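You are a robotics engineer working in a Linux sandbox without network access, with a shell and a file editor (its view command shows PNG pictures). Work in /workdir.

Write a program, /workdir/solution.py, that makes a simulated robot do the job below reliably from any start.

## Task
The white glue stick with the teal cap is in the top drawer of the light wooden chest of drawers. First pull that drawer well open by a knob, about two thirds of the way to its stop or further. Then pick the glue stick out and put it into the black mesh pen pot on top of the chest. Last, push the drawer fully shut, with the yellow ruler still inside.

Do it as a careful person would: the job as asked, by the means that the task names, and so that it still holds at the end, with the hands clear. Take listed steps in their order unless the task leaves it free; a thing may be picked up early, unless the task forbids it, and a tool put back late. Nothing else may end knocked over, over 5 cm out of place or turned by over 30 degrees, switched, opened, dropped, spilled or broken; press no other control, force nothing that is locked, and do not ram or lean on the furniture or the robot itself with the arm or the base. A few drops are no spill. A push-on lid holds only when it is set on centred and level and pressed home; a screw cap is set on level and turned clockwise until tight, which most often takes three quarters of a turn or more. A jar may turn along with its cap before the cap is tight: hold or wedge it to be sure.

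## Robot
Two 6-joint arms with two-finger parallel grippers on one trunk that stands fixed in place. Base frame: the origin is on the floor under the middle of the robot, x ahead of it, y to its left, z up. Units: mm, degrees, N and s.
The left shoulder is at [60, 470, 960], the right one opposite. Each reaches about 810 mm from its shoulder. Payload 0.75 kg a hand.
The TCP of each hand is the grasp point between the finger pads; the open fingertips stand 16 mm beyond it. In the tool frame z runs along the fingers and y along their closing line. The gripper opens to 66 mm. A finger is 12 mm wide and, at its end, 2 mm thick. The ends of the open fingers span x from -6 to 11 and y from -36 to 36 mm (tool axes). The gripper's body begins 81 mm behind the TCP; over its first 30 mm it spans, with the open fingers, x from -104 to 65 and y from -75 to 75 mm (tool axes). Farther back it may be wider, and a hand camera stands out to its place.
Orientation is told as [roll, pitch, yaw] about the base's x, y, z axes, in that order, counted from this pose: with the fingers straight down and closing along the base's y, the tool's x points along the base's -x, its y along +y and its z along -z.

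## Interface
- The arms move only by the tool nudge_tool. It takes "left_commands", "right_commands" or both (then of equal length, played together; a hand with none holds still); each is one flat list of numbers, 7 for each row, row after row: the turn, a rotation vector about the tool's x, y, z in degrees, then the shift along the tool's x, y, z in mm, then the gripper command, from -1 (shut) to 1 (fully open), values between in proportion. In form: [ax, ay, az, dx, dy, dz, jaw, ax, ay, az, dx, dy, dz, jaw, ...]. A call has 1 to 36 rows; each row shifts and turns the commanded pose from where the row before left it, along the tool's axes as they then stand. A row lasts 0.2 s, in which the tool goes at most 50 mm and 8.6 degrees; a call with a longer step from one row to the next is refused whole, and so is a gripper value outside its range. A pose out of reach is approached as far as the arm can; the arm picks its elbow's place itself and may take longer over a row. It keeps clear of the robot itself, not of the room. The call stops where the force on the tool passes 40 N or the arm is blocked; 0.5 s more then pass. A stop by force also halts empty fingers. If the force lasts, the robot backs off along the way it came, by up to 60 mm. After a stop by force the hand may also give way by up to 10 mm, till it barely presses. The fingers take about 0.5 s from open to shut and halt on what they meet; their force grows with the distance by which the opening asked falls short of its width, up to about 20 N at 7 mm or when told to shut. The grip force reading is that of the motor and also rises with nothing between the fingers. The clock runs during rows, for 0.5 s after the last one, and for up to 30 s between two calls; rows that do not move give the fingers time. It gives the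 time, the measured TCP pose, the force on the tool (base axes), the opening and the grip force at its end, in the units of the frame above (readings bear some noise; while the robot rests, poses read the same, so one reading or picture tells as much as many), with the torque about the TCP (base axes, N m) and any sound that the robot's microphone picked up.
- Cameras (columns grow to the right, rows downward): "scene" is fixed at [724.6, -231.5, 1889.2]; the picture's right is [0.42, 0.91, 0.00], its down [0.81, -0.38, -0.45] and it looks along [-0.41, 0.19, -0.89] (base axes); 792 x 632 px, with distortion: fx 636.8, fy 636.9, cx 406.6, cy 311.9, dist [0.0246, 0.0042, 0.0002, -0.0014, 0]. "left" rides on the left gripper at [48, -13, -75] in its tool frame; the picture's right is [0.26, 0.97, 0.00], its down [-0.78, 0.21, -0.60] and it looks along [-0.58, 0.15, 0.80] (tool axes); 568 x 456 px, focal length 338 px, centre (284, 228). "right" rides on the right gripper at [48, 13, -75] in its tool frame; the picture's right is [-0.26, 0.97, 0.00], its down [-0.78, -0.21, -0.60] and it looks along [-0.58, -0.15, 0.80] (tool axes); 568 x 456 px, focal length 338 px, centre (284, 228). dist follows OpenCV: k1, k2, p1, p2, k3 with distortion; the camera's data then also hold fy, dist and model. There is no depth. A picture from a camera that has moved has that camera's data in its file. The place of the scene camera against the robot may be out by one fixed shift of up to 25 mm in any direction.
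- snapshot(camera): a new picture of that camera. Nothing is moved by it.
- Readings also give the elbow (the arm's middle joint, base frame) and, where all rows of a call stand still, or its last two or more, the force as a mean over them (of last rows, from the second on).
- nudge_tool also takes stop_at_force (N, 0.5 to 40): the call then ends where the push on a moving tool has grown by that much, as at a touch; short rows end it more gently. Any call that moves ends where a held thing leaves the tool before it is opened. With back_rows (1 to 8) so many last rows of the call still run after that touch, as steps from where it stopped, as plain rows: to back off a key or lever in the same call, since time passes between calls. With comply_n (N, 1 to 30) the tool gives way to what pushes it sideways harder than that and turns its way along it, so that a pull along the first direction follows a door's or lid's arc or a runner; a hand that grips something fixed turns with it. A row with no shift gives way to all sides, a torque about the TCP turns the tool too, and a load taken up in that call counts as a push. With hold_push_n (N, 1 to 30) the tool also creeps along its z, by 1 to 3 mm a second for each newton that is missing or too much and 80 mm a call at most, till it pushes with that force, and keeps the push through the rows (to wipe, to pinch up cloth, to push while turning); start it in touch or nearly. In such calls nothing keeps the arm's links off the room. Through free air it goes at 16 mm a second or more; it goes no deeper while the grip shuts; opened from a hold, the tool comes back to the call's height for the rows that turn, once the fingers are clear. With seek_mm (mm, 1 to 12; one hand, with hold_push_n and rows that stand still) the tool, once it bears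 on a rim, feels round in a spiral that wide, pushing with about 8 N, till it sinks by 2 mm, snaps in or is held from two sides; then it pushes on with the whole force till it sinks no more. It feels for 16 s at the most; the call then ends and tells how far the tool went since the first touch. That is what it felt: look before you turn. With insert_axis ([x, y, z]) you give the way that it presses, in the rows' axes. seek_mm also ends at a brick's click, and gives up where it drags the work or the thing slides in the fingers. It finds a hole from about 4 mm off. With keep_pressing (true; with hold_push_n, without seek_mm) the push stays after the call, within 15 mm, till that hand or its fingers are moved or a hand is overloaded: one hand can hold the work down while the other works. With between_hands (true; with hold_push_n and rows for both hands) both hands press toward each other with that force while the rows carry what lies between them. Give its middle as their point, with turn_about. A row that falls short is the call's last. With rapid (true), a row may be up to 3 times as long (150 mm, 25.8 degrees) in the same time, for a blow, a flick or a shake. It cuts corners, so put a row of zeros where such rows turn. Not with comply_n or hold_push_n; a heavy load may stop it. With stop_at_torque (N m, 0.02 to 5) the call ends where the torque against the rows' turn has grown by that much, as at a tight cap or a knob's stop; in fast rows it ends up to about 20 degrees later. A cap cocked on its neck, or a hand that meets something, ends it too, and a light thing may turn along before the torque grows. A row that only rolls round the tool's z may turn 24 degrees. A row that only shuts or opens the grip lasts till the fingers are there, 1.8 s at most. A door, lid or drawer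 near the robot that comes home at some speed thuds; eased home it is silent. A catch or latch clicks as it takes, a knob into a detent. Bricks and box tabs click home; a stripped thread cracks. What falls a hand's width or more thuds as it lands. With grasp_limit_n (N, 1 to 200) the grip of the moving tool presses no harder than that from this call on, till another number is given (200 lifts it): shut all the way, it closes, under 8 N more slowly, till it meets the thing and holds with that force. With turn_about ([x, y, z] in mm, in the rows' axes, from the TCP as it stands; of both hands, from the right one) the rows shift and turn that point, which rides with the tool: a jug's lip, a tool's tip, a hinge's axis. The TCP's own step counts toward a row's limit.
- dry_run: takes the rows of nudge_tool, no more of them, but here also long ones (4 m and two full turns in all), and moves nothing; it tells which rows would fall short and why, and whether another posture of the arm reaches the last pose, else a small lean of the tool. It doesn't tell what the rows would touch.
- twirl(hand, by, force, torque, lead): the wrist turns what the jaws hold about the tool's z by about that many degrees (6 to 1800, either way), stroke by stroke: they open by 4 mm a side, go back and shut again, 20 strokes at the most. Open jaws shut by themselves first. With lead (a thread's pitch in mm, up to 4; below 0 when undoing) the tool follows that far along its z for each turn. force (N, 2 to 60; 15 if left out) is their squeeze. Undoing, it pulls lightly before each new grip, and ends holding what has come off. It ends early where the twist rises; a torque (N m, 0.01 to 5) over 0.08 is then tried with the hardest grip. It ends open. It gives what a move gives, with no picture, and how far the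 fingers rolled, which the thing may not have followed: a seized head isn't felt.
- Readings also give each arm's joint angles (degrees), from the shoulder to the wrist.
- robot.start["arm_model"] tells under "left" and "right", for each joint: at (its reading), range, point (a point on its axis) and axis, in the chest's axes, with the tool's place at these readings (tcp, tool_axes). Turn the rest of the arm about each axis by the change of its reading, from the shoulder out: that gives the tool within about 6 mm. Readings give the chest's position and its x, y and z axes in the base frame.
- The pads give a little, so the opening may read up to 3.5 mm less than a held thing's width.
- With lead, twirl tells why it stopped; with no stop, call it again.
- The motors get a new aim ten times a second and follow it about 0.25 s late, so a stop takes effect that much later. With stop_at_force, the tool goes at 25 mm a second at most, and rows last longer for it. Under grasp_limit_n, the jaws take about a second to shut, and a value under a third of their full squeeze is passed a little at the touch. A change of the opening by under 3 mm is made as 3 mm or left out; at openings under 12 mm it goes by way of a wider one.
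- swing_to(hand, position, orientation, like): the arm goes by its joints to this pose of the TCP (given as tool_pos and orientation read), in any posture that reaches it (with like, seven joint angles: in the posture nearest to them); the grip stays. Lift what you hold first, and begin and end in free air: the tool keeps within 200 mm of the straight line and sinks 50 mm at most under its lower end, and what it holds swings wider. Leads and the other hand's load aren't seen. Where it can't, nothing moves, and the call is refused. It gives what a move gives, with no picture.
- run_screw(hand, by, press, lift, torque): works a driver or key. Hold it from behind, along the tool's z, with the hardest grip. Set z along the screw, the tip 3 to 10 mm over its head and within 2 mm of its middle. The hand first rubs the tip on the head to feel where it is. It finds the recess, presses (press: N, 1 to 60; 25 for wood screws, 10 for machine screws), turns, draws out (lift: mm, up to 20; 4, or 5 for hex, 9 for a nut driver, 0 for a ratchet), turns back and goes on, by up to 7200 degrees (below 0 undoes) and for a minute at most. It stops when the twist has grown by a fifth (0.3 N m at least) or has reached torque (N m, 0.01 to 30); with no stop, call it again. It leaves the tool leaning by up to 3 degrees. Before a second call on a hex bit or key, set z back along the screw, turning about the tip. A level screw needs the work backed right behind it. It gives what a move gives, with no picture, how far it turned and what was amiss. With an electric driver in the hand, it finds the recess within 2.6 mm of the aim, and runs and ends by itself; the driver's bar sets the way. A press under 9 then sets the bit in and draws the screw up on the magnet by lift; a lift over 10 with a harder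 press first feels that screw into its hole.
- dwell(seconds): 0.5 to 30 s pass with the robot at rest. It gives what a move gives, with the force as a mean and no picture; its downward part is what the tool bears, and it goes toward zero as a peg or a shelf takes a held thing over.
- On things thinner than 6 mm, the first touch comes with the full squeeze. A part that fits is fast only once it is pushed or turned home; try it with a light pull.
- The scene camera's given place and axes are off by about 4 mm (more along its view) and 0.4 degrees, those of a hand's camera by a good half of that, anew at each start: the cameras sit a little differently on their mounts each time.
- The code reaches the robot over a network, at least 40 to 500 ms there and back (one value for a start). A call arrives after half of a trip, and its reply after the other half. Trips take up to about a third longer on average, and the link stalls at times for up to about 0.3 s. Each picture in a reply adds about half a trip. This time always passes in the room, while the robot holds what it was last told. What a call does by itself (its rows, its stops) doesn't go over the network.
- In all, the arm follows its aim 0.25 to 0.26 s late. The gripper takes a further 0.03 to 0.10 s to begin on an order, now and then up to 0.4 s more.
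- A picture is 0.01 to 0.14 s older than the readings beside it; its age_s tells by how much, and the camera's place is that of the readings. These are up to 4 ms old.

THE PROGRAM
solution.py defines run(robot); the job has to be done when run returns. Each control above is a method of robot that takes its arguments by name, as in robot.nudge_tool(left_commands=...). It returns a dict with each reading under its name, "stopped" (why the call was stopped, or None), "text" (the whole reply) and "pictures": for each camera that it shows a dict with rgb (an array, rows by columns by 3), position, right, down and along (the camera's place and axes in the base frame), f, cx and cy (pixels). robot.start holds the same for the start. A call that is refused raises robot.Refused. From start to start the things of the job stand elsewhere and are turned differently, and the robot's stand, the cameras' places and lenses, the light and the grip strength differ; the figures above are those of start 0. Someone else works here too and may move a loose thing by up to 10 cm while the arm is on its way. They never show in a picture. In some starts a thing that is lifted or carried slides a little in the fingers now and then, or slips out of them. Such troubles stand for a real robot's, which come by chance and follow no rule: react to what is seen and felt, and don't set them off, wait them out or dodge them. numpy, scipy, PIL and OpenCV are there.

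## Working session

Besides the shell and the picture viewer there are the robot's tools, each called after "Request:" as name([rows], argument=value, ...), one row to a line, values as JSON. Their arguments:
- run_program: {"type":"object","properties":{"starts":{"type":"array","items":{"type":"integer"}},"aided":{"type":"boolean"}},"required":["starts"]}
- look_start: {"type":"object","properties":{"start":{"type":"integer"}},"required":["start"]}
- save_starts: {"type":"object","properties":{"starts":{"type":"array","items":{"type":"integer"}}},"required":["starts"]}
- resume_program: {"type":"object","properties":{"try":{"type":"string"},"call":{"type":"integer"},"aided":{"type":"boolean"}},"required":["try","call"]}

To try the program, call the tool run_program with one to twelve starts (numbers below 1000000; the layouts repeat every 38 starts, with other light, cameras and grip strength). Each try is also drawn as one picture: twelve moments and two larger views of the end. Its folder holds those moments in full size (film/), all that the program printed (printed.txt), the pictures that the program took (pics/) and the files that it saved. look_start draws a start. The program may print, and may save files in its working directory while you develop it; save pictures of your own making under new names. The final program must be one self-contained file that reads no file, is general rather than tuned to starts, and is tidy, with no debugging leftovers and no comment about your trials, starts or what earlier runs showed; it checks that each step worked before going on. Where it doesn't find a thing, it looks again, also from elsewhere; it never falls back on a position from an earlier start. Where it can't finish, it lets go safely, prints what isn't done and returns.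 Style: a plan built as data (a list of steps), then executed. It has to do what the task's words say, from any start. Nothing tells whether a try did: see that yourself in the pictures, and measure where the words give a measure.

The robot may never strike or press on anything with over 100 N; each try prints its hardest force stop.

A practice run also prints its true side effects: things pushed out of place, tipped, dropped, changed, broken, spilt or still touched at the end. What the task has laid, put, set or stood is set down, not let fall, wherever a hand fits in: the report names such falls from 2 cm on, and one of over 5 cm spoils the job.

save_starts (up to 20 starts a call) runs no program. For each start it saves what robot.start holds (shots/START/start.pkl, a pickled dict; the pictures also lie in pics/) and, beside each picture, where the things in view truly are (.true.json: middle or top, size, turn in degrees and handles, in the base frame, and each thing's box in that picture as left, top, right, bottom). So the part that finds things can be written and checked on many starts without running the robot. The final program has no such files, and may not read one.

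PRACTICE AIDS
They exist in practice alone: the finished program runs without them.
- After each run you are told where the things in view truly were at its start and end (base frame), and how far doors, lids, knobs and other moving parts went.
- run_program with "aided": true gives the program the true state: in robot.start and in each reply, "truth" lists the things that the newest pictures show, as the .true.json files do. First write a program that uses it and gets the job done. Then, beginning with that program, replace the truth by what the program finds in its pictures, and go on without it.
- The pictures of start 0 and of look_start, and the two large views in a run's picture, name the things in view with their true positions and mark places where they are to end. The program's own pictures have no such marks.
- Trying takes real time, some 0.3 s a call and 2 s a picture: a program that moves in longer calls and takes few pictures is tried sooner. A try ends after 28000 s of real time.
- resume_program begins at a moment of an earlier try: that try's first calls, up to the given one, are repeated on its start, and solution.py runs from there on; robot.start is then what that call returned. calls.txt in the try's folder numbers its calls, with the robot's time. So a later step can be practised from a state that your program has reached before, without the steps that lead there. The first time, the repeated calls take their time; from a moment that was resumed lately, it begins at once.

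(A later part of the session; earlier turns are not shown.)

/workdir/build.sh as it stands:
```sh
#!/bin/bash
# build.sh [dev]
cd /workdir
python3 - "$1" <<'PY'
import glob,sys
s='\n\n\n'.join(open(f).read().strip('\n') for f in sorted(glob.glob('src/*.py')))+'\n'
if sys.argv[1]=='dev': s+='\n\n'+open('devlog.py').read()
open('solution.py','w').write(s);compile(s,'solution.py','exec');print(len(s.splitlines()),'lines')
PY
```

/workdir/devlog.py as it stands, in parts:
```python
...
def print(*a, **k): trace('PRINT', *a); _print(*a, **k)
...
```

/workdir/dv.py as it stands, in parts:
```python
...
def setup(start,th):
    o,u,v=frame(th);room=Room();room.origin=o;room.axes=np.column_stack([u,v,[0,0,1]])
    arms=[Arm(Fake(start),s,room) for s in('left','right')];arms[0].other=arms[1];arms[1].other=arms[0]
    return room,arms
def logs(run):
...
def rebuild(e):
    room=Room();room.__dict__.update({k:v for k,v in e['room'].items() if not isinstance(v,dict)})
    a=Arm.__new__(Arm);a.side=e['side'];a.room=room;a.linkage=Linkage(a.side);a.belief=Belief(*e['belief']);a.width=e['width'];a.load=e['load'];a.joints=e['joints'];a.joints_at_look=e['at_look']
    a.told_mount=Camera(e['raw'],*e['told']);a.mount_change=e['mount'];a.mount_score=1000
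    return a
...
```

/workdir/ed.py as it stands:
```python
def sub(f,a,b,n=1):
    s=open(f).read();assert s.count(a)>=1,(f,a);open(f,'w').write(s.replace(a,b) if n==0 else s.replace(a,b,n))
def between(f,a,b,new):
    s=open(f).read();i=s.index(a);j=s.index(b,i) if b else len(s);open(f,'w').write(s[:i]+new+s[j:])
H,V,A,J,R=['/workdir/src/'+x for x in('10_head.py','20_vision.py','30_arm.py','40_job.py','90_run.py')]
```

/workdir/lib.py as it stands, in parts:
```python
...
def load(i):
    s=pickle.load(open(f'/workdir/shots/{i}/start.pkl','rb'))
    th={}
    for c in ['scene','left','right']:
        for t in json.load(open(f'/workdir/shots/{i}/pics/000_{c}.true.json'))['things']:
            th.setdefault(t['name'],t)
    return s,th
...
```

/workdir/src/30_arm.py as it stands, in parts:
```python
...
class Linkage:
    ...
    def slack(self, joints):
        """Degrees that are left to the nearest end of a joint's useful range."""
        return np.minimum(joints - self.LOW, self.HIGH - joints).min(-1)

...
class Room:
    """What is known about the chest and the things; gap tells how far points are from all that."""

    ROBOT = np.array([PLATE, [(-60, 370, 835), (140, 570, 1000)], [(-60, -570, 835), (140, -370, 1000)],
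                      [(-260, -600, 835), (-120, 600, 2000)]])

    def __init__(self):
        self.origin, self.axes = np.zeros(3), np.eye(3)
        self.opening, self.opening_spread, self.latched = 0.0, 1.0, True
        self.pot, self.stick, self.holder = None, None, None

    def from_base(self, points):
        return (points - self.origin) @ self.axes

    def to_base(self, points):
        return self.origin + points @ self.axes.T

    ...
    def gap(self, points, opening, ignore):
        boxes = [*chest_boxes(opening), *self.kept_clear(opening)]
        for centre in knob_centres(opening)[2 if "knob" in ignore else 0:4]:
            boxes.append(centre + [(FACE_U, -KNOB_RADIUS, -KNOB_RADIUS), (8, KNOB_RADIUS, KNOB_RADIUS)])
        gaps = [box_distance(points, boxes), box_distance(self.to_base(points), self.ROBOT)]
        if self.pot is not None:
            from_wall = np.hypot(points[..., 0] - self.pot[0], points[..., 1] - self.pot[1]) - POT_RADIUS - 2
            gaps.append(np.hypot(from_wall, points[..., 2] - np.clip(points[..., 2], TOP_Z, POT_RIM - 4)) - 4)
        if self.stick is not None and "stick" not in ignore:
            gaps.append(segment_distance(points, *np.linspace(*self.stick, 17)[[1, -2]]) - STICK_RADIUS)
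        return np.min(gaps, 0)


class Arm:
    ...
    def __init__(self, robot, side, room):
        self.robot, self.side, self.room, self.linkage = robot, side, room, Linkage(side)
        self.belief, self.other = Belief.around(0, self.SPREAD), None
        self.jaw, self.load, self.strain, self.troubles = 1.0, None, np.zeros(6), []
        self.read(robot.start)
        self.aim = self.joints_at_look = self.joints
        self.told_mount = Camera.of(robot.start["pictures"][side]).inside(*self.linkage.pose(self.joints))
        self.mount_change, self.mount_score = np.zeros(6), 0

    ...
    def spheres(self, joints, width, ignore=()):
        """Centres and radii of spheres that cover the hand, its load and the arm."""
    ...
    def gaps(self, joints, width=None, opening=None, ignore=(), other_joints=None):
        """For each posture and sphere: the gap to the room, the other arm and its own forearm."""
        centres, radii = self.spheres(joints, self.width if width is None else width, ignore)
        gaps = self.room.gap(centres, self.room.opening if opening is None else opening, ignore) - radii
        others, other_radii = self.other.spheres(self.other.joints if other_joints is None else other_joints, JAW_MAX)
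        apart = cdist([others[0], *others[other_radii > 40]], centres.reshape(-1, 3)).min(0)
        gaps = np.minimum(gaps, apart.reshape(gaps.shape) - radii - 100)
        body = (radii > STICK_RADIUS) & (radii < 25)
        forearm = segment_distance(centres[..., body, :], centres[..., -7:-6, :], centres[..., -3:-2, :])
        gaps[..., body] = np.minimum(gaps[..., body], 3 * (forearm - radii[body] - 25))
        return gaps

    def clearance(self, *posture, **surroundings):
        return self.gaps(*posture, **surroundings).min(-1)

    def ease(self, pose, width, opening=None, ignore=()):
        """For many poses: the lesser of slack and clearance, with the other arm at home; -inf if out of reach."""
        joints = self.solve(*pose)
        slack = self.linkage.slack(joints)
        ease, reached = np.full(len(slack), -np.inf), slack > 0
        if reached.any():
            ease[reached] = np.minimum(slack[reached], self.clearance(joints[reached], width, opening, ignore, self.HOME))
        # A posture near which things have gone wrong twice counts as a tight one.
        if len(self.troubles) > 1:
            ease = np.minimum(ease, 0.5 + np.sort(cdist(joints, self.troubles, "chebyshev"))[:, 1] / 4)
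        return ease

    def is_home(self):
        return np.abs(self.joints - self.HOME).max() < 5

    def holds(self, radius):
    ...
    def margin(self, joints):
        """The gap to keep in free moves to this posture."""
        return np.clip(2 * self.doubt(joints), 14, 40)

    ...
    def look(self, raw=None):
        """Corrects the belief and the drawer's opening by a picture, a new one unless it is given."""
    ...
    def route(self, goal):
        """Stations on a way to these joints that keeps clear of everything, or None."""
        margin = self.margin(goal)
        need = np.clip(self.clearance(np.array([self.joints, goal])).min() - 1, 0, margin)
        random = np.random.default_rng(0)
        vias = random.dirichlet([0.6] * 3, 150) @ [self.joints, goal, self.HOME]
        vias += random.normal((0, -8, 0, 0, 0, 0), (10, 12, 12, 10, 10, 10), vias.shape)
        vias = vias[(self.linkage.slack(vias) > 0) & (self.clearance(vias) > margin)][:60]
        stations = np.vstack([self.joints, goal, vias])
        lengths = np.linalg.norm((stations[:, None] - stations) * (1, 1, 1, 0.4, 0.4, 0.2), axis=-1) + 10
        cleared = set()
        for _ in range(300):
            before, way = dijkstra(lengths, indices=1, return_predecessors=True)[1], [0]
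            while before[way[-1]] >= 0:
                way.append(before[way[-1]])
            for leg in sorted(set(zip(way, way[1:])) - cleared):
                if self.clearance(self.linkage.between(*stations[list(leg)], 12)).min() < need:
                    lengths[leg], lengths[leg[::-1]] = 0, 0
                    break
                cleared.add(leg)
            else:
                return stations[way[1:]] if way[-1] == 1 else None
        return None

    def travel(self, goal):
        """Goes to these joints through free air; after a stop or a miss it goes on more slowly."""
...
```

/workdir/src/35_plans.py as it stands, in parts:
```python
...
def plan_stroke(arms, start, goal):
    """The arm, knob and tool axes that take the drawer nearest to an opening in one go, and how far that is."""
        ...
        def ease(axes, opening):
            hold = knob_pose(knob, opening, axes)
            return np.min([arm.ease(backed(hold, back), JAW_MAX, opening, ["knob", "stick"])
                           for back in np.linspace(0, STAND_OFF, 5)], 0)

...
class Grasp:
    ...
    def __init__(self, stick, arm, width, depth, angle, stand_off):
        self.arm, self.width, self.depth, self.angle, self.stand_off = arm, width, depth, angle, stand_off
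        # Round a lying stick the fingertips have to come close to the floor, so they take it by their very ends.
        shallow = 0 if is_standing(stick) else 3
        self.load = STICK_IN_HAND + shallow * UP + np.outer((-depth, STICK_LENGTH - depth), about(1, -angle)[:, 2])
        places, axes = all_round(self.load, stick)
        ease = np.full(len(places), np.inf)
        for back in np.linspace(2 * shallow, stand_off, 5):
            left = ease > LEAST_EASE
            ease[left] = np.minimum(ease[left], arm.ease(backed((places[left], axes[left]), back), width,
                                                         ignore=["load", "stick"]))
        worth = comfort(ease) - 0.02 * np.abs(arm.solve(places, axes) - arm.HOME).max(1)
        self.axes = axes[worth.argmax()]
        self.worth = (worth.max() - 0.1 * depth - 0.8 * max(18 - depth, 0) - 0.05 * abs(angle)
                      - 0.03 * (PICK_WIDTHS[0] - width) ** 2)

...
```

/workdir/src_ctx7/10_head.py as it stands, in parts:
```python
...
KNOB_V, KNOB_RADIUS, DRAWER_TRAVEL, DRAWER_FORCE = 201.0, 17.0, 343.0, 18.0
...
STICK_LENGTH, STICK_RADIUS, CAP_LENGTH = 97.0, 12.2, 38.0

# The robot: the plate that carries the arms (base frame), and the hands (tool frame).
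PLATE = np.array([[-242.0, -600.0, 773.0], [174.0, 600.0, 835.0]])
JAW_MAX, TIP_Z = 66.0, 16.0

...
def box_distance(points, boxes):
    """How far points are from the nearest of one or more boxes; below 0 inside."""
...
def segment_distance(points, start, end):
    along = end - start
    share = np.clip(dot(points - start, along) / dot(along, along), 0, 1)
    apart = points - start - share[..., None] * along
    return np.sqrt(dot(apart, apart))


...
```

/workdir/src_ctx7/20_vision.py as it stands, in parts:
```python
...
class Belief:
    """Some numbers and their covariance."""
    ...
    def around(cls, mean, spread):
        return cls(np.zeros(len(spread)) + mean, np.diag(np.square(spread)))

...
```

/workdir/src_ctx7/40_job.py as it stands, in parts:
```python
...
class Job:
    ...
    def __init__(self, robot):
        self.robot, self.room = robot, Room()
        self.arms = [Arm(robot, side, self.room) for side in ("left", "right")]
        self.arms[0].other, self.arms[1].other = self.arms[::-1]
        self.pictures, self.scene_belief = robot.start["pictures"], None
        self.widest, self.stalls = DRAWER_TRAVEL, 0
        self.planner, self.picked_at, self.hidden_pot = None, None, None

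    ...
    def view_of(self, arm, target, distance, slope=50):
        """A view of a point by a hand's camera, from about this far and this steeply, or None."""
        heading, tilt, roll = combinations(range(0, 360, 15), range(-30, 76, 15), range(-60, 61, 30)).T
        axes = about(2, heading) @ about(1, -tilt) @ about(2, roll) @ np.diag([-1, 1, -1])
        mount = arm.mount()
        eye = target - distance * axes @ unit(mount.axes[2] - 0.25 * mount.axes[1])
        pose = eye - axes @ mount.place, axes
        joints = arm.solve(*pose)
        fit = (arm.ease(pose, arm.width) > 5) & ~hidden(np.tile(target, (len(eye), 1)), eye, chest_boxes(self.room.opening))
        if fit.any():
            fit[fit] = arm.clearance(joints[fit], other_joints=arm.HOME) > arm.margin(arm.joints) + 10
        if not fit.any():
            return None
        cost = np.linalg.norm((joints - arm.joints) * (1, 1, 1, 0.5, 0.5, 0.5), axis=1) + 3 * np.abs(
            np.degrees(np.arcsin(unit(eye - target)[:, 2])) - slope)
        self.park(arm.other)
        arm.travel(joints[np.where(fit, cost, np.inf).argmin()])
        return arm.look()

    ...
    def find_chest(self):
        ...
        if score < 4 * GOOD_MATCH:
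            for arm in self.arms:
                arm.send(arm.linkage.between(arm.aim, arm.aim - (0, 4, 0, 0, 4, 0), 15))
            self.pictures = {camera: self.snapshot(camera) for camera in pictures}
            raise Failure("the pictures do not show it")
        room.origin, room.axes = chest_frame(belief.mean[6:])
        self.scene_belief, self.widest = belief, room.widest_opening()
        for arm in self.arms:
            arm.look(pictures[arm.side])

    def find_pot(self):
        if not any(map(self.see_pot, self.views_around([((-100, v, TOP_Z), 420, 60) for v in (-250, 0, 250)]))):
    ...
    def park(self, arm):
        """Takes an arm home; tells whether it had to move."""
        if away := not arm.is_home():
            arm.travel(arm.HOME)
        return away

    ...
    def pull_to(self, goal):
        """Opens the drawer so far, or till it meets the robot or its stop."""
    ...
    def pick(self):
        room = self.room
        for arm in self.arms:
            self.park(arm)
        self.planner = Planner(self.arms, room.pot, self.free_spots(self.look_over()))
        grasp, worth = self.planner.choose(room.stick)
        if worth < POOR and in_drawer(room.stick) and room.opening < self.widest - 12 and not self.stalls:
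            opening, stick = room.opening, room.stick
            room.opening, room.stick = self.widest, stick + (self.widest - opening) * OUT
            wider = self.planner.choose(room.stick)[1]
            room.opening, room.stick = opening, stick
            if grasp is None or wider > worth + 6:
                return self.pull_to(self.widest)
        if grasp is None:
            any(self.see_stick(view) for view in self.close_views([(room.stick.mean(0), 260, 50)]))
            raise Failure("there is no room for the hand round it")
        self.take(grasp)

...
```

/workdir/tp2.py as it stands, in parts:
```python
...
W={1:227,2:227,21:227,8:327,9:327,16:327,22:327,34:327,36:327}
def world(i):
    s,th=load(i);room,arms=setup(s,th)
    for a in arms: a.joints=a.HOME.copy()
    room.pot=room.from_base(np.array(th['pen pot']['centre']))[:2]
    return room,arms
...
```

```bash
cd /workdir; export OMP_NUM_THREADS=1; cat > t83.py <<'E'
from tp2 import *
L=logs('032_start1');e=[x for x in L if x['side']=='left'][-1];er=[x for x in L if x['side']=='right'][-1]
a=rebuild(e);b=rebuild(er);b.room=a.room;a.other=b;b.other=a;a.troubles=b.troubles=[];a.belief.mean=e['after'];a.room.opening=e['opening'];a.joints_at_look=a.joints
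print(a.room.origin,a.room.axes[:,0],a.clearance(a.joints),a.margin(a.HOME),a.clearance(a.HOME),a.route(a.HOME))
for i in range(38):
    room,arms=world(i);s,th=load(i);a0=setup(s,th)[1]
    print(i,[f'{x.clearance(x.HOME):.0f} (start {y.joints.round()[:3]})' for x,y in zip(arms,a0)],end='\n' if i%2 else '  ')
E
python3 t83.py
```

```text
[589.6  41.8   0. ] [-0.7 -0.7  0. ] 45.675323486328125 14.0 -2.10699462890625 None
0 ['92 (start [50. 10. 52.])', '92 (start [  0. -19.  91.])']  1 ['-4 (start [49.  5. 60.])', '92 (start [ -0. -19.  91.])']
2 ['46 (start [59. 13. 48.])', '92 (start [ -0. -19.  91.])']  3 ['92 (start [ -0. -19.  91.])', '92 (start [ -0. -19.  91.])']
4 ['92 (start [49.  1. 65.])', '92 (start [ -0. -19.  91.])']  5 ['92 (start [49. -1. 67.])', '92 (start [ -0. -19.  91.])']
6 ['92 (start [49. -0. 66.])', '92 (start [ -0. -19.  91.])']  7 ['92 (start [50. 10. 52.])', '92 (start [ -0. -19.  91.])']
8 ['92 (start [60. 19. 39.])', '92 (start [60. 22. 34.])']  9 ['59 (start [60. 12. 50.])', '92 (start [ -0. -19.  91.])']
10 ['92 (start [59. 11. 51.])', '92 (start [ -0. -19.  91.])']  11 ['92 (start [ -0. -19.  91.])', '92 (start [ -0. -19.  91.])']
12 ['92 (start [50.  9. 54.])', '92 (start [  0. -19.  91.])']  13 ['92 (start [49.  7. 56.])', '92 (start [  0. -19.  91.])']
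14 ['92 (start [37. -5. 71.])', '92 (start [  0. -19.  91.])']  15 ['92 (start [49. -0. 66.])', '92 (start [  0. -19.  91.])']
16 ['59 (start [49.  2. 62.])', '92 (start [ -0. -19.  91.])']  17 ['92 (start [60. 19. 38.])', '92 (start [60. 23. 32.])']
18 ['92 (start [37. -4. 70.])', '92 (start [  0. -19.  91.])']  19 ['92 (start [49.  5. 59.])', '92 (start [  0. -19.  91.])']
20 ['92 (start [49.  1. 64.])', '92 (start [ -0. -19.  91.])']  21 ['46 (start [60. 12. 50.])', '92 (start [  0. -19.  91.])']
22 ['59 (start [49.  9. 54.])', '92 (start [  0. -19.  91.])']  23 ['92 (start [60. 20. 37.])', '92 (start [  0. -19.  91.])']
24 ['92 (start [59. 12. 49.])', '92 (start [ -0. -19.  91.])']  25 ['92 (start [49. -2. 68.])', '92 (start [ -0. -19.  91.])']
26 ['92 (start [49.  4. 60.])', '92 (start [ -0. -19.  91.])']  27 ['92 (start [50. 10. 52.])', '92 (start [ -0. -19.  91.])']
28 ['92 (start [  0. -18.  84.])', '92 (start [  6. -18.  84.])']  29 ['92 (start [37. -3. 69.])', '92 (start [ -0. -19.  91.])']
30 ['92 (start [60. 16. 43.])', '92 (start [  0. -19.  91.])']  31 ['92 (start [60. 15. 45.])', '92 (start [  0. -19.  91.])']
32 ['92 (start [49.  4. 61.])', '92 (start [ -0. -19.  91.])']  33 ['92 (start [49.  8. 54.])', '92 (start [ -0. -19.  91.])']
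34 ['59 (start [60. 14. 47.])', '92 (start [  0. -19.  91.])']  35 ['92 (start [37. -5. 71.])', '92 (start [  0. -19.  91.])']
36 ['92 (start [60. 19. 39.])', '92 (start [ -0. -19.  91.])']  37 ['92 (start [49.  8. 55.])', '92 (start [ -0. -19.  91.])']
```

```bash
cd /workdir; export OMP_NUM_THREADS=1; grep -n "HOME\|ROBOT" src/*.py | cut -c1-190; python3 - <<'E'
from ed import *
P='/workdir/src/35_plans.py'
sub(A,'''    ROBOT = np.array([PLATE, [(-60, 370, 835), (140, 570, 1000)], [(-60, -570, 835), (140, -370, 1000)],
                      [(-260, -600, 835), (-120, 600, 2000)]])

''','')
sub(H,'''# The robot: the plate that carries the arms (base frame), and the hands (tool frame).
PLATE = np.array([[-242.0, -600.0, 773.0], [174.0, 600.0, 835.0]])
''','''# The robot: the plate that carries the arms, the rest of its body (base frame), and the hands (tool frame).
PLATE = np.array([[-242.0, -600.0, 773.0], [174.0, 600.0, 835.0]])
BODY = np.array([PLATE + [[-10], [10]], [(-60, 370, 835), (140, 570, 1000)], [(-60, -570, 835), (140, -370, 1000)],
                 [(-260, -600, 835), (-120, 600, 2000)]])
''')
sub(A,"gaps = [box_distance(points, boxes), box_distance(self.to_base(points), self.ROBOT)]","gaps = [box_distance(points, boxes)]")
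sub(A,'''        """For each posture and sphere: the gap to the room, the other arm and its own forearm."""
        centres, radii = self.spheres(joints, self.width if width is None else width, ignore)
        gaps = self.room.gap(centres, self.room.opening if opening is None else opening, ignore) - radii
''','''        """For each posture and sphere: the gap to the room, the robot's body, the other arm and its own forearm."""
        centres, radii = self.spheres(joints, self.width if width is None else width, ignore)
        gaps = np.minimum(self.room.gap(centres, self.room.opening if opening is None else opening, ignore),
                          box_distance(self.room.to_base(centres - self.belief.mean[6:]), BODY)) - radii
''')
sub(A,'''        body = (radii > STICK_RADIUS) & (radii < 25)
        forearm = segment_distance(centres[..., body, :], centres[..., -7:-6, :], centres[..., -3:-2, :])
        gaps[..., body] = np.minimum(gaps[..., body], 3 * (forearm - radii[body] - 25))
''','''        palm = (radii > STICK_RADIUS) & (radii < 25)
        forearm = segment_distance(centres[..., palm, :], centres[..., -7:-6, :], centres[..., -3:-2, :])
        gaps[..., palm] = np.minimum(gaps[..., palm], 3 * (forearm - radii[palm] - 25))
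''')
sub(A,"self.belief, self.other = Belief.around(0, self.SPREAD), None","self.belief, self.other, self.home = Belief.around(0, self.SPREAD), None, self.HOME")
sub(A,"ease[reached] = np.minimum(slack[reached], self.clearance(joints[reached], width, opening, ignore, self.HOME))",
"clearance = self.clearance(joints[reached], width, opening, ignore, self.other.home)\n            ease[reached] = np.minimum(slack[reached], clearance)")
sub(A,'''    def is_home(self):
        return np.abs(self.joints - self.HOME).max() < 5
''','''    def choose_home(self):
        """Where the arm waits: straight ahead, or turned inward as far as it takes to stand clear."""
        homes = self.HOME + np.outer(range(0, 61, 10), np.eye(6)[0])
        self.home = homes[np.minimum(self.clearance(homes, other_joints=self.HOME), 45).argmax()]

    def is_home(self):
        return np.abs(self.joints - self.home).max() < 5
''')
sub(A,'''        margin = self.margin(goal)
        need = np.clip(self.clearance(np.array([self.joints, goal])).min() - 1, 0, margin)
        random = np.random.default_rng(0)
        vias = random.dirichlet([0.6] * 3, 150) @ [self.joints, goal, self.HOME]
''','''        margin, at_ends = self.margin(goal), self.gaps(np.array([self.joints, goal]))
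        need = np.minimum(np.clip(at_ends.min() - 1, 0, margin), at_ends[0] - 1)
        random = np.random.default_rng(0)
        vias = random.dirichlet([0.6] * 3, 150) @ [self.joints, goal, self.home]
        vias[::3, 0] = random.permutation(vias[::3, 0])
''')
sub(A,"if self.clearance(self.linkage.between(*stations[list(leg)], 12)).min() < need:","if (self.gaps(self.linkage.between(*stations[list(leg)], 12)) < need).any():")
sub(P,"arm.HOME","arm.home")
sub(J,"other_joints=arm.HOME","other_joints=arm.other.home")
sub(J,"arm.travel(arm.HOME)","arm.travel(arm.home)")
sub(J,'''            arm.look(pictures[arm.side])
''','''            arm.look(pictures[arm.side])
            arm.choose_home()
''')
sub('tp2.py',"for a in arms: a.joints=a.HOME.copy()","for a in arms: a.choose_home()\n    for a in arms: a.joints=a.home.copy()")
sub('dv.py',"a.told_mount=","a.home=a.HOME;a.troubles=[];a.told_mount=")
E
cat > t84.py <<'E'
from tp2 import *
for i in range(38):
    room,arms=world(i);o=0.;out=f'{i} home {arms[0].home[0]:.0f} {arms[1].home[0]:.0f}:'
    wide=W.get(i,343)
    for goal in (min(275,wide),wide,0.):
        for _ in range(3):
            if o==goal: break
            room.opening=o
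            try: a,k,ax,o=plan_stroke(arms,o,goal);out+=f' {a.side[0]}{k}>{o:.0f}'
            except Failure: out+=' FAIL';break
        out+=' |'
    print(out)
E
python3 t84.py
```

```text
src/30_arm.py:59:    ROBOT = np.array([PLATE, [(-60, 370, 835), (140, 570, 1000)], [(-60, -570, 835), (140, -370, 1000)],
src/30_arm.py:105:        gaps = [box_distance(points, boxes), box_distance(self.to_base(points), self.ROBOT)]
src/30_arm.py:121:    HOME = np.array([0.0, -19.3, 90.8, 0, 108.9, 0])
src/30_arm.py:188:            ease[reached] = np.minimum(slack[reached], self.clearance(joints[reached], width, opening, ignore, self.HOME))
src/30_arm.py:195:        return np.abs(self.joints - self.HOME).max() < 5
src/30_arm.py:370:        vias = random.dirichlet([0.6] * 3, 150) @ [self.joints, goal, self.HOME]
src/35_plans.py:131:        worth = comfort(ease) - 0.02 * np.abs(arm.solve(places, axes) - arm.HOME).max(1)
src/40_job.py:59:            fit[fit] = arm.clearance(joints[fit], other_joints=arm.HOME) > arm.margin(arm.joints) + 10
src/40_job.py:158:            arm.travel(arm.HOME)
0 home 0 0: l0>217 r1>275 | r1>343 | r0>75 l0>0 |
1 home 30 0: l0>213 r1>227 | | r1>57 l0>0 |
2 home 0 0: r0>227 | | r0>0 |
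3 home 0 0: l0>232 r0>275 | r1>343 | r0>75 l0>0 |
4 home 0 0: l0>275 | r1>343 | l0>0 |
5 home 0 0: l0>275 | r1>343 | l0>0 |
6 home 0 0: l0>275 | r1>343 | l0>30 l0>0 |
7 home 0 0: l0>275 | r0>343 | r0>119 l0>0 |
8 home 0 0: r0>275 | r1>327 | r0>45 l0>0 |
9 home 0 0: l0>275 | r1>327 | r0>89 l0>0 |
10 home 0 0: l0>275 | r1>343 | r0>119 l0>0 |
11 home 0 0: l0>217 r1>275 | r1>343 | r0>75 l0>0 |
12 home 0 0: l0>275 | r1>343 | r0>134 l0>0 |
13 home 0 0: l0>275 | r1>343 | r0>134 l0>0 |
14 home 0 0: l0>275 | r1>343 | r0>119 l0>0 |
15 home 0 0: l0>275 | r1>343 | l0>0 |
16 home 0 0: l0>232 r1>275 | r1>327 | r0>89 l0>0 |
17 home 0 0: l0>232 r0>275 | r1>343 | r0>75 l0>0 |
18 home 0 0: l0>275 | r1>343 | l0>15 l0>0 |
19 home 0 0: l0>275 | r1>343 | r0>119 l0>0 |
20 home 0 0: l0>275 | r0>343 | r0>179 l0>0 |
21 home 0 0: r0>227 | | r0>0 |
22 home 0 0: l0>275 | r1>327 | r0>89 l0>0 |
23 home 0 0: l0>275 | r0>343 | r0>119 l0>0 |
24 home 0 0: l0>275 | r1>343 | r0>134 l0>0 |
25 home 0 0: l0>275 | r1>343 | r0>119 l0>0 |
26 home 0 0: l0>275 | r1>343 | r0>134 l0>0 |
27 home 0 0: l0>217 r1>275 | r1>343 | r0>75 l0>0 |
28 home 0 0: r1>275 | r1>316 r1>329 FAIL | r1>0 |
29 home 0 0: l0>275 | r1>343 | l0>0 |
30 home 0 0: l0>217 r1>275 | r1>343 | r0>75 l0>0 |
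31 home 0 0: l0>275 | r0>343 | r0>119 l0>0 |
32 home 0 0: l0>275 | r0>343 | r0>179 l0>0 |
33 home 0 0: l0>275 | r1>343 | r0>119 l0>0 |
34 home 0 0: l0>275 | r1>327 | r0>89 l0>0 |
35 home 0 0: l0>275 | r1>343 | l0>0 |
36 home 0 0: r0>275 | r1>327 | r0>45 l0>0 |
37 home 0 0: l0>217 r1>275 | r1>343 | r0>75 l0>0 |
```

```bash
cd /workdir; python3 - <<'E'
from ed import *
sub(J,"self.widest, self.stalls = DRAWER_TRAVEL, 0","self.widest, self.stalls, self.widenings = DRAWER_TRAVEL, 0, 0")
sub(J,"room.opening < self.widest - 12 and not self.stalls:","room.opening < self.widest - 12 and self.widenings < 2:")
sub(J,'''                return self.pull_to(self.widest)
''','''                self.widenings += 1
                return self.pull_to(self.widest)
''')
E
./build.sh dev; grep -A14 "^> put" runs/032_start2/trace.txt | cut -c1-200; grep "^< choose" runs/032_start2/trace.txt; grep -A8 "^> set_down" runs/032_start2/trace.txt | cut -c1-200
```

```text
1794 lines
> put []
  #49 look right scores [ 85. 110.] err [ 0.2  0.  -0.5  0.2  0.1 -0.8  0.9 -4.3  0.4] t 227.4+-1.0 true 227.2 jump [-2.9 -2.   1.2] at [ 49.  -65.9 932.6] doubt 4
     load [-13.    0.   -6.1] ang -60 -> [-10.4   0.   -4.4] ang -60 centre [ 47.2 -66.6 895.4] tilt 1 true (array([ 43.1, -65.8, 891. ]), 0)
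  #50 scene t 229.3+-1.8 true 227.2
     pot True [ -67.1 -240.8] true (array([ -70. , -239.7,  949. ]), 0)
  #51 r 11 at [  40.2 -265.4 1124.4] lag [ 6.  -1.1 28.4] q [ 51  30  68  90  37 -75] off [ 0.1 -1.9 -0.7  0.6  0.2  0.2] F [-1 -1 -8] w 23.2 33 T 160.2
  #52 r 4 at [ -30.8 -225.2 1100.4] lag [-3.8  3.2 -0.3] q [ 50  42  54  86  25 -88] off [-0.1  0.7 -1.   0.1 -0.5 -0.3] F [21  2 -1] w 23.2 33 T 161.9
  #53 look right scores [-inf -inf] err [ 0.2  0.  -0.5  0.2  0.1 -0.8  0.9 -4.3  0.4] t 229.3+-1.8 true 227.2 jump [0. 0. 0.] at [ -30.8 -225.2 1100.4] doubt 7
     load [-10.4   0.   -4.4] ang -60 -> [-11.4  -0.   -0. ] ang -63 centre [ -46.7 -234.9 1066.5] tilt 21 true (array([ -52.3, -233.3, 1063. ]), 24)
  #54 scene t 229.5+-1.8 true 227.2
     pot True [ -67.1 -240.8] true (array([ -70. , -239.7,  949. ]), 0)
> set_down ['right', [[[-31.4, -220.1, 1099.5], [-8.7, -5.0, -0.3]], [[-49.7, -230.7, 1025.6], [-8.3, -4.8, -2.9]]], 36.0]
  #55 r 4 at [ -32.7 -220.4 1099.8] lag [-0.1  2.3 -2.1] q [  50   42   56  101   25 -103] off [-0.2  0.1  0.3  0.8  0.3 -0.8] F [-7 -2  3] w 23.2 33 T 169.0
  #56 r 14 at [ -49.1 -231.9 1024. ] lag [-1.  -0.9 -0.8] q [ 51  50  45  61  26 -65] off [-0.   0.6 -0.9 -0.2  0.5  0.4] F [26  1  1] w 23.2 33 T 172.7
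  #57 r 6 at [ -47.9 -233.6 1023.5] lag [-2.1  0.8 -0.3] q [ 51  50  45  61  27 -65] off [-0.   0.5 -0.8 -0.3 -0.1  0.6] F [26  0  0] w 36.2 0 T 175.8
< choose ['Grasp(right w52.0 d18 a-60 s80 z[-8.1  3.  -5. ] -11)', -44.9] cpu 11.6
> set_down ['right', [[[-31.4, -220.1, 1099.5], [-8.7, -5.0, -0.3]], [[-49.7, -230.7, 1025.6], [-8.3, -4.8, -2.9]]], 36.0]
  #55 r 4 at [ -32.7 -220.4 1099.8] lag [-0.1  2.3 -2.1] q [  50   42   56  101   25 -103] off [-0.2  0.1  0.3  0.8  0.3 -0.8] F [-7 -2  3] w 23.2 33 T 169.0
  #56 r 14 at [ -49.1 -231.9 1024. ] lag [-1.  -0.9 -0.8] q [ 51  50  45  61  26 -65] off [-0.   0.6 -0.9 -0.2  0.5  0.4] F [26  1  1] w 23.2 33 T 172.7
  #57 r 6 at [ -47.9 -233.6 1023.5] lag [-2.1  0.8 -0.3] q [ 51  50  45  61  27 -65] off [-0.   0.5 -0.8 -0.3 -0.1  0.6] F [26  0  0] w 36.2 0 T 175.8
> withdraw []
  #58 r 9 at [ -23.7 -217.  1090.4] lag [ 4.1  3.4 23.3] q [ 50  41  49  54  30 -57] off [-0.2 -1.8 -0.3 -0.8  0.3  1. ] F [-27  -2   0] w 36.2 0 T 178.7
  #59 r 26 at [ 507.    98.5 1158.7] lag [ 1.8 -3.8  2.4] q [ -1 -19  91   1 109  -1] off [ 1.3 -0.8  0.2 -1.2  0.3  1.5] F [-8  8  8] w 36.2 0 T 184.7
> find_pot []
  #60 scene t 229.7+-1.8 true 227.2
```

Request:
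run_program(starts=[1,19,3,12], aided=true)

```text
start 1: the program ran to its end; ended at 305 s after 91 calls; force stops 1, the hardest at 40 N; side effects: none; picture: runs/033_start1/film.png
truly, at the start (base frame, mm): top chest drawer middle [711.0, 146.0, 767.0], slid to 0.0 (shut 0.0, open 343.0); pen pot middle [604.0, 103.0, 949.0], turned -83.0 degrees; desk fan vanes middle [595.0, 340.0, 1165.0], turned to 0.0 degrees (shut 0.0, open 180.0); desk fan speed dial middle [575.0, 320.0, 947.0], turned to 0.0 degrees (shut 0.0, open 120.0); desk fan middle [624.0, 370.0, 1099.0], turned -45.0 degrees
truly, at the end (base frame, mm): top chest drawer middle [551.0, -15.0, 767.0], slid to 227.2 (shut 0.0, open 343.0); glue stick middle [498.0, 264.0, 779.0], turned 177.0 degrees; pen pot middle [604.0, 103.0, 949.0], turned -83.0 degrees; desk fan vanes middle [595.0, 340.0, 1165.0], turned to 0.0 degrees (shut 0.0, open 180.0); desk fan speed dial middle [575.0, 320.0, 947.0], turned to 0.0 degrees (shut 0.0, open 120.0); desk fan middle [624.0, 370.0, 1099.0], turned -45.0 degrees
truly, parts that move: top chest drawer slides from 0 (shut) to 343 (open) mm: 0 at the start, 0 to 227.2 on the way, 227.2 at the end; desk fan vanes turns from 0 (shut) to 180 (open) degrees: 0 at the start, 0 to 0 on the way, 0 at the end; desk fan speed dial turns from 0 (shut) to 120 (open) degrees: 0 at the start, 0 to 0 on the way, 0 at the end; dial turns from 0 (shut) to 355 (open) degrees: 0 at the start, 0 to 0 on the way, 0 at the end; second chest drawer slides from 0 (shut) to 343 (open) mm: 0 at the start, 0 to 0 on the way, 0 at the end
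pick the glue stick out: there is no free way for the arm
pick the glue stick out: there is no free way for the arm
pick the glue stick out: there is no free way for the arm
pick the glue stick out: there is no free way for the arm
pick the glue stick out: there is no free way for the arm
pick the glue stick out: there is no free way for the arm
pick the glue stick out: there is no free way for the arm
pick the glue stick out: there is no free way for the arm
pick the glue stick out: there is no free way for the arm
Not done: pick the glue stick out; put the glue stick into the pen pot; push the drawer fully shut; take the hands clear

start 19: the program ran to its end; ended at 236 s after 97 calls; force stops 1, the hardest at 47 N; side effects: none; picture: runs/033_start19/film.png
truly, at the start (base frame, mm): top chest drawer middle [853.0, 146.0, 767.0], slid to 0.0 (shut 0.0, open 343.0); pen pot middle [653.0, 177.0, 949.0], turned -158.0 degrees
truly, at the end (base frame, mm): top chest drawer middle [853.0, 146.0, 767.0], slid to -0.0 (shut 0.0, open 343.0); glue stick middle [655.0, 175.0, 952.0], turned 21.0 degrees; pen pot middle [653.0, 177.0, 949.0], turned -158.0 degrees
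truly, parts that move: top chest drawer slides from 0 (shut) to 343 (open) mm: 0 at the start, 0 to 275 on the way, -0 at the end; desk fan speed dial turns from 0 (shut) to 120 (open) degrees: 0 at the start, 0 to 0 on the way, 0 at the end; dial turns from 0 (shut) to 355 (open) degrees: 0 at the start, 0 to 0 on the way, 0 at the end; second chest drawer slides from 0 (shut) to 343 (open) mm: 0 at the start, 0 to 0 on the way, 0 at the end; desk fan vanes turns from 0 (shut) to 180 (open) degrees: 0 at the start, 0 to 0 on the way, 0 at the end
Done.

start 3: the program ran to its end; ended at 213 s after 85 calls; force stops 3, the hardest at 40 N; side effects: glue stick is still touched; picture: runs/033_start3/film.png
truly, at the start (base frame, mm): top chest drawer middle [853.0, 75.0, 767.0], slid to 0.0 (shut 0.0, open 343.0); pen pot middle [641.0, 128.0, 949.0], turned 79.0 degrees; desk fan plug middle [670.0, 670.0, 1000.0], turned -45.0 degrees
truly, at the end (base frame, mm): top chest drawer middle [661.0, -117.0, 767.0], slid to 271.4 (shut 0.0, open 343.0); glue stick middle [637.0, -133.0, 864.0], turned 46.0 degrees; pen pot middle [641.0, 128.0, 949.0], turned 79.0 degrees; ruler middle [790.0, -160.0, 732.0], turned -45.0 degrees; kitchen timer middle [868.0, 6.0, 917.0], turned -45.0 degrees; dial middle [868.0, 6.0, 948.0], turned to 0.0 degrees (shut 0.0, open 355.0); marker pen middle [981.0, -136.0, 909.0], turned -65.0 degrees; desk fan speed dial middle [716.0, 249.0, 947.0], turned to 0.0 degrees (shut 0.0, open 120.0)
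truly, parts that move: top chest drawer slides from 0 (shut) to 343 (open) mm: 0 at the start, 0 to 271.4 on the way, 271.4 at the end; desk fan speed dial turns from 0 (shut) to 120 (open) degrees: 0 at the start, 0 to 0 on the way, 0 at the end; desk fan vanes turns from 0 (shut) to 180 (open) degrees: 0 at the start, 0 to 0 on the way, 0 at the end; dial turns from 0 (shut) to 355 (open) degrees: 0 at the start, 0 to 0 on the way, 0 at the end; second chest drawer slides from 0 (shut) to 343 (open) mm: 0 at the start, 0 to 0 on the way, 0 at the end
put the glue stick into the pen pot: the pot is out of reach
put the glue stick into the pen pot: the pot is out of reach
put the glue stick into the pen pot: the pot is out of reach
put the glue stick into the pen pot: the pot is out of reach
put the glue stick into the pen pot: the pot is out of reach
put the glue stick into the pen pot: the pot is out of reach
put the glue stick into the pen pot: the pot is out of reach
put the glue stick into the pen pot: the pot is out of reach
put the glue stick into the pen pot: the pot is out of reach
let go: there is no room to set it down
Not done: put the glue stick into the pen pot; push the drawer fully shut; take the hands clear

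start 12: the program ran to its end; ended at 249 s after 100 calls; force stops 1, the hardest at 40 N; side effects: none; picture: runs/033_start12/film.png
truly, at the start (base frame, mm): top chest drawer middle [818.0, 181.0, 767.0], slid to 0.0 (shut 0.0, open 343.0); pen pot middle [685.0, 151.0, 949.0], turned 85.0 degrees; desk fan vanes middle [701.0, 376.0, 1165.0], turned to 0.0 degrees (shut 0.0, open 180.0)
truly, at the end (base frame, mm): top chest drawer middle [818.0, 181.0, 767.0], slid to -0.0 (shut 0.0, open 343.0); glue stick middle [688.0, 138.0, 952.0], turned 79.0 degrees; pen pot middle [682.0, 150.0, 949.0], turned 85.0 degrees; desk fan vanes middle [701.0, 376.0, 1165.0], turned to 0.0 degrees (shut 0.0, open 180.0); desk fan speed dial middle [681.0, 355.0, 947.0], turned to 0.0 degrees (shut 0.0, open 120.0)
truly, parts that move: top chest drawer slides from 0 (shut) to 343 (open) mm: 0 at the start, 0 to 274.2 on the way, -0 at the end; desk fan vanes turns from 0 (shut) to 180 (open) degrees: 0 at the start, 0 to 0 on the way, 0 at the end; desk fan speed dial turns from 0 (shut) to 120 (open) degrees: 0 at the start, 0 to 0 on the way, 0 at the end; dial turns from 0 (shut) to 355 (open) degrees: 0 at the start, 0 to 0 on the way, 0 at the end; second chest drawer slides from 0 (shut) to 343 (open) mm: 0 at the start, 0 to 0 on the way, 0 at the end
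Done.
```

```bash
cd /workdir; grep -n "" runs/033_start3/trace.txt | sed -n '/> pick/,$p' | cut -c1-210 | head -75
```

```text
74:> pick []
75:  #50 r 42 at [ 608.9   -3.3 1149.5] lag [ 5.5 -0.   7.4] q [  1 -18  91   0 109   0] off [-0.6 -1.1 -0.6 -0.3  0.3 -0.1] F [-1  1 -8] w 66.0 0 T 126.3
76:  #51 scene t 273.4+-1.8 true 271.4
77:> choose [[[184.0, 10.3, 826.7], [184.0, 10.3, 729.7]]]
78:< choose ['Grasp(right w52.0 d13 a10 s80 z[-1.7 -0.  -9.8] -27)', -70.2] cpu 6.0
79:> choose [[[253.5, 10.3, 826.7], [253.5, 10.3, 729.7]]]
80:< choose ['Grasp(right w52.0 d13 a10 s80 z[-1.7 -0.  -9.8] -27)', -70.1] cpu 2.3
81:> take ['Grasp(right w52.0 d13 a10 s80 z[-1.7 -0.  -9.8] -27)']
82:  #52 r 6 at [ 610.6   -3.  1152.4] lag [ 3.8 -0.3  4.5] q [  0 -18  91   0 109   0] off [-0.4 -0.9 -0.1 -0.2  0.  -0.3] F [-3  3 -1] w 66.0 0 T 137.1
83:> view_of ['right', [184.0, 10.3, 807.3], 240]
84:  #53 r 17 at [261.9 -24.  938.2] lag [-4.8 -0.6  1.1] q [27 29 72  3 65 -1] off [ 0.1  0.2 -0.4  0.4 -0.8 -0.3] F [17 -5 -2] w 66.0 0 T 141.2
85:  #54 look right scores [162. 166.] err [ 1.2  0.  -0.9 -3.   0.8 -0.3  2.9 -4.2 -0.4] t 273.1+-1.4 true 271.4 jump [-3.  -4.2  6. ] at [258.8 -28.2 944.2] doubt 3
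86:     stick True [181.2   8.  778.5] true (array([180.7,  10.3, 779. ]), 0)
87:  #55 r 6 at [256.2 -29.  944.2] lag [-2.2  0.2  1.1] q [28 29 72  3 65 -1] off [-0.1 -0.  -0.   0.6 -0.6 -0.4] F [15 -4 -2] w 51.9 0 T 145.7
88:> enter [[[198.3, 8.0, 896.3], [-1.7, -0.0, -9.8]]]
89:  #56 r 30 at [199.2   7.7 893.4] lag [-0.9  0.3  2.9] q [ 25  54  36   6  81 161] off [-0.1 -0.7  0.8  0.4 -0.8  0.1] F [ 30 -11  -5] w 51.9 0 T 152.4
90:  #57 look right scores [78. 76.] err [ 1.3  0.1 -0.9 -3.   0.8 -0.4  2.3 -4.1 -0.5] t 273.1+-1.4 true 271.4 jump [-0.7 -0.4 -1.3] at [198.6   7.4 892. ] doubt 7
91:     stick True [183.1   5.2 781.3] true (array([180.7,  10.3, 779. ]), 0)
92:  #58 r 9 at [191.7   4.3 846.2] lag [-0.8 -2.3  2.3] q [ 25  56  41   6  73 161] off [ 0.1 -0.6  0.8  0.5 -0.6 -0.2] F [-7  3  4] w 51.9 0 T 156.6
93:  #59 r 2 at [191.2   4.  850.4] lag [-1.5  0.4  6.1] q [ 25  56  40   6  74 161] off [-0.2 -0.7  0.3  0.6 -0.4 -0.5] F [ 27 -10  -1] w 51.9 0 T 157.6
94:  #60 look right scores [42. 44.] err [ 1.2  0.2 -0.9 -3.   0.5 -0.4  3.3 -4.3 -0.6] t 273.0+-1.2 true 271.4 jump [ 0.6  0.6 -0.8] at [191.8   4.6 849.5] doubt 7
95:     stick True [182.9   6.4 781.6] true (array([180.7,  10.3, 779. ]), 0)
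96:  #61 r 6 at [185.2   8.2 823.4] lag [-2.5 -0.5  3.7] q [ 25  60  38   6  72 161] off [-0.1 -0.4  0.1  0.6 -0.5 -0.2] F [16 -5  2] w 51.9 0 T 161.5
97:  #62 r 2 at [185.7   7.1 820.7] lag [-0.8 -2.9  3.3] q [ 25  60  38   6  73 161] off [ 0.1 -0.5  0.5  0.4 -0.1  0.3] F [-7  3  5] w 51.9 0 T 162.5
98:  #63 look right scores [16. 18.] err [ 1.2  0.2 -0.9 -3.   0.5 -0.4  3.3 -4.3 -0.6] t 273.0+-1.2 true 271.4 jump [0. 0. 0.] at [185.7   7.1 820.7] doubt 7
99:     stick True [182.7   6.5 781.8] true (array([180.7,  10.3, 779. ]), 0)
100:  #64 r 6 at [186.6   6.5 820. ] lag [-1.7 -2.2  4. ] q [ 25  60  37   6  73 161] off [ 0.1 -0.7  0.7  0.5 -0.6 -0.1] F [ 28 -10   1] w 23.3 23 T 166.6
101:  #65 look right scores [12. 14.] err [ 1.2  0.2 -0.9 -3.   0.5 -0.4  3.3 -4.3 -0.6] t 273.0+-1.2 true 271.4 jump [0. 0. 0.] at [186.6   6.5 820. ] doubt 7
102:     load [ 4.8  0.  -8.8] ang 10 -> [ 3.4 -0.  -7.6] ang 8 centre [183.3   6.3 779.5] tilt 2 true (array([180.7,  10.3, 779. ]), 1)
103:> withdraw []
104:  #66 r 8 at [159.    5.3 868.6] lag [-3.3  2.3 32.9] q [ 25  55  40  10  65 160] off [-0.3 -3.5  1.3  0.7 -1.1 -0.4] F [-29  10  -4] w 23.3 23 T 171.6
105:< take None cpu 10.1
106:< pick None cpu 18.9
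107:> put []
108:  #67 look right scores [19. 19.] err [ 1.2  0.2 -0.9 -3.   0.5 -0.4  3.3 -4.3 -0.6] t 273.0+-1.2 true 271.4 jump [0. 0. 0.] at [159.    5.3 868.6] doubt 7
109:     load [ 3.4 -0.  -7.6] ang 8 -> [ 5.8 -0.  -5.4] ang 37 centre [169.6   5.1 829.3] tilt 17 true (array([146.7,  10.3, 829. ]), 11)
110:  #68 scene t 273.6+-1.8 true 271.4
111:     pot True [ -54.8 -188.8] true (array([ -57.6, -187. ,  949. ]), 0)
112:PRINT put the glue stick into the pen pot: the pot is out of reach
113:> recover []
114:> withdraw []
115:> withdraw []
116:  #69 r 5 at [143.7  -8.5 906.5] lag [-2.  -1.5  6.4] q [ 27  59  25   9  75 163] off [ 0.  -0.2 -0.7  0.4  0.1 -0.1] F [15 -5 -1] w 23.3 23 T 177.9
117:> put []
118:  #70 look right scores [36. 36.] err [ 1.2  0.2 -0.9 -3.   0.4 -0.4  3.1 -4.3 -0.6] t 273.7+-1.6 true 271.4 jump [-0.6  0.   0.2] at [143.1  -8.5 906.7] doubt 8
119:     load [ 5.8 -0.  -5.4] ang 37 -> [ 5.8 -0.  -5.5] ang 38 centre [153.2  -8.5 867.4] tilt 16 true (array([129.8,  -3.9, 867. ]), 11)
120:  #71 scene t 273.7+-1.8 true 271.4
121:     pot True [ -54.9 -188.9] true (array([ -57.6, -187. ,  949. ]), 0)
122:PRINT put the glue stick into the pen pot: the pot is out of reach
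123:> recover []
124:> withdraw []
125:> withdraw []
126:> put []
127:  #72 look right scores [36. 37.] err [ 1.2  0.2 -0.9 -2.9  0.4 -0.4  3.2 -4.3 -0.6] t 273.6+-1.4 true 271.4 jump [ 0.1 -0.1  0. ] at [143.2  -8.6 906.7] doubt 8
128:     load [ 5.8 -0.  -5.5] ang 38 -> [ 5.8 -0.  -5.5] ang 38 centre [153.2  -8.7 867.3] tilt 16 true (array([129.8,  -3.9, 866. ]), 11)
129:  #73 scene t 273.6+-1.8 true 271.4
130:     pot True [ -54.8 -188.7] true (array([ -57.6, -187. ,  949. ]), 0)
131:PRINT put the glue stick into the pen pot: the pot is out of reach
132:> recover []
133:> withdraw []
134:> withdraw []
135:> put []
136:  #74 look right scores [37. 37.] err [ 1.2  0.2 -0.9 -2.9  0.4 -0.4  3.3 -4.3 -0.6] t 273.5+-1.4 true 271.4 jump [ 0.1  0.  -0.1] at [143.3  -8.5 906.6] doubt 8
137:     load [ 5.8 -0.  -5.5] ang 38 -> [ 5.9 -0.  -5.6] ang 38 centre [153.3  -8.6 867.4] tilt 16 true (array([130.5,  -4.6, 865. ]), 11)
138:  #75 scene t 273.6+-1.8 true 271.4
139:     pot True [ -54.9 -188.9] true (array([ -57.6, -187. ,  949. ]), 0)
140:PRINT put the glue stick into the pen pot: the pot is out of reach
141:> recover []
142:> withdraw []
143:> withdraw []
144:> put []
145:  #76 look right scores [36. 36.] err [ 1.2  0.2 -0.9 -2.9  0.4 -0.4  3.3 -4.3 -0.6] t 273.8+-1.4 true 271.4 jump [-0.1 -0.1 -0. ] at [143.2  -8.6 906.6] doubt 8
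146:     load [ 5.9 -0.  -5.6] ang 38 -> [ 6.  -0.  -5.7] ang 38 centre [153.1  -8.7 867.5] tilt 16 true (array([130.5,  -4.6, 865. ]), 11)
147:  #77 scene t 273.7+-1.8 true 271.4
148:     pot True [ -54.8 -188.8] true (array([ -57.6, -187. ,  949. ]), 0)
```

```bash
cd /workdir; cat runs/033_start1/trace.txt | sed -n '/> pick/,$p' | cut -c1-210 | head -36
```

```text
> pick []
  #54 l 13 at [  -7.1 -458.7 1150.2] lag [ 3.5 -4.5  8.8] q [ 29 -18  92   0 108   0] off [ 0.5 -1.1 -0.9  0.   0.9  0.1] F [ 0  1 -9] w 66.0 0 T 136.0
  #55 scene t 230.2+-1.5 true 227.2
> choose [[[-105.0, -236.0, 827.3], [-105.0, -236.0, 730.3]]]
< choose ['Grasp(left w52.0 d13 a-85 s30 z[-10.    0.   -0.9] -28)', -61.9] cpu 10.5
> take ['Grasp(left w52.0 d13 a-85 s30 z[-10.    0.   -0.9] -28)']
  #56 l 6 at [  -7.5 -459.8 1153.4] lag [ 3.9 -3.4  5.7] q [ 29 -18  91   0 108   0] off [ 0.8 -0.9 -0.4 -0.1  0.6  0.2] F [-1  6  1] w 66.0 0 T 149.1
> view_of ['left', [-105.0, -236.0, 807.9], 240]
  #57 l 11 at [   1.  -316.1 1110.5] lag [3.6 2.7 2.8] q [ 44  -7  91 -15  79  59] off [ 0.7 -0.1 -0.3 -0.4 -0.5  0.5] F [  0 -11  -5] w 66.0 0 T 152.0
  #58 l 11 at [  22.7 -227.7  876.8] lag [6.2 3.3 3.6] q [ 59  35  86 -46  76 119] off [ 0.8  0.  -0.7 -0.3  0.4  0.4] F [ -5 -14   2] w 66.0 0 T 154.8
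  #59 look left scores [70. 74.] err [ -0.3  -1.1   0.5   2.8   1.6   1.7 -18.   -8.1   1.4] t 228.9+-1.4 true 227.2 jump [4.6 1.3 1.8] at [  27.2 -226.4  878.6] doubt 3
     stick True [-102.4 -235.5  778.9] true (array([-102.9, -234.4,  779. ]), 0)
  #60 l 6 at [  27.6 -224.3  878.4] lag [5.8 1.1 3.8] q [ 59  35  86 -46  76 119] off [ 0.8 -0.2 -0.4 -0.1  0.5  0.3] F [ -3 -11   1] w 52.0 0 T 158.4
> enter [[[-69.2, -229.7, 819.9], [-9.8, -1.7, -0.9]]]
PRINT pick the glue stick out: there is no free way for the arm
> recover []
> withdraw []
  #61 l 5 at [  49.7 -242.5  900.5] lag [ 5.7 -1.3 16.5] q [ 62  32  88 -44  80 119] off [ 0.7 -2.4  0.3  0.2  0.5  0.4] F [ 3 17 -5] w 52.0 0 T 161.2
> withdraw []
> pick []
  #62 l 22 at [  -3.  -457.7 1158.3] lag [ 4.8 -3.3  4. ] q [ 29 -18  91   0 109   0] off [ 1.  -0.9 -0.1 -0.1  0.4  0.5] F [-2 12  7] w 52.0 0 T 166.3
  #63 scene t 230.2+-1.5 true 227.2
> choose [[[-102.4, -235.5, 827.4], [-102.4, -235.5, 730.4]]]
< choose ['Grasp(left w52.0 d13 a-90 s30 z[-9.8  1.7 -0. ] -33)', -68.0] cpu 10.1
> take ['Grasp(left w52.0 d13 a-90 s30 z[-9.8  1.7 -0. ] -33)']
  #64 l 6 at [  -2.4 -460.  1157.9] lag [ 4.2 -1.   4.4] q [ 29 -19  91   0 109  -1] off [ 1.  -0.7 -0.4 -0.1  0.1  0.7] F [-2  3  1] w 66.0 0 T 179.1
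> view_of ['left', [-102.4, -235.5, 808.0], 240]
  #65 l 14 at [   5.2 -393.6 1086.4] lag [ 3.   0.6 -1.3] q [ 42  -5  93 -12 100  76] off [ 0.7  0.2  0.  -0.1  0.1  0.4] F [0 0 7] w 66.0 0 T 182.6
  #66 l 11 at [  27.  -226.4  877.5] lag [4.5 2.3 3. ] q [ 59  36  86 -47  76 120] off [ 0.6 -0.1 -0.4 -0.4  0.2  0.1] F [-2 -9  4] w 66.0 0 T 185.4
  #67 look left scores [51. 76.] err [ -0.3  -1.1   0.5   2.8   1.6   1.6 -17.9  -7.6   1.5] t 229.3+-1.3 true 227.2 jump [0.3 0.6 0.4] at [  27.4 -225.8  877.9] doubt 3
     stick True [-102.1 -235.   778.9] true (array([-102.9, -234.4,  779. ]), 0)
  #68 l 6 at [  28.3 -224.4  875.7] lag [3.5 1.  5.1] q [ 59  36  86 -47  76 120] off [ 0.5 -0.5 -0.2 -0.2  0.4 -0.1] F [ -4 -11   2] w 52.0 0 T 188.9
> enter [[[-68.6, -240.9, 816.9], [-9.8, 1.7, -0.0]]]
PRINT pick the glue stick out: there is no free way for the arm
> recover []
> withdraw []
```

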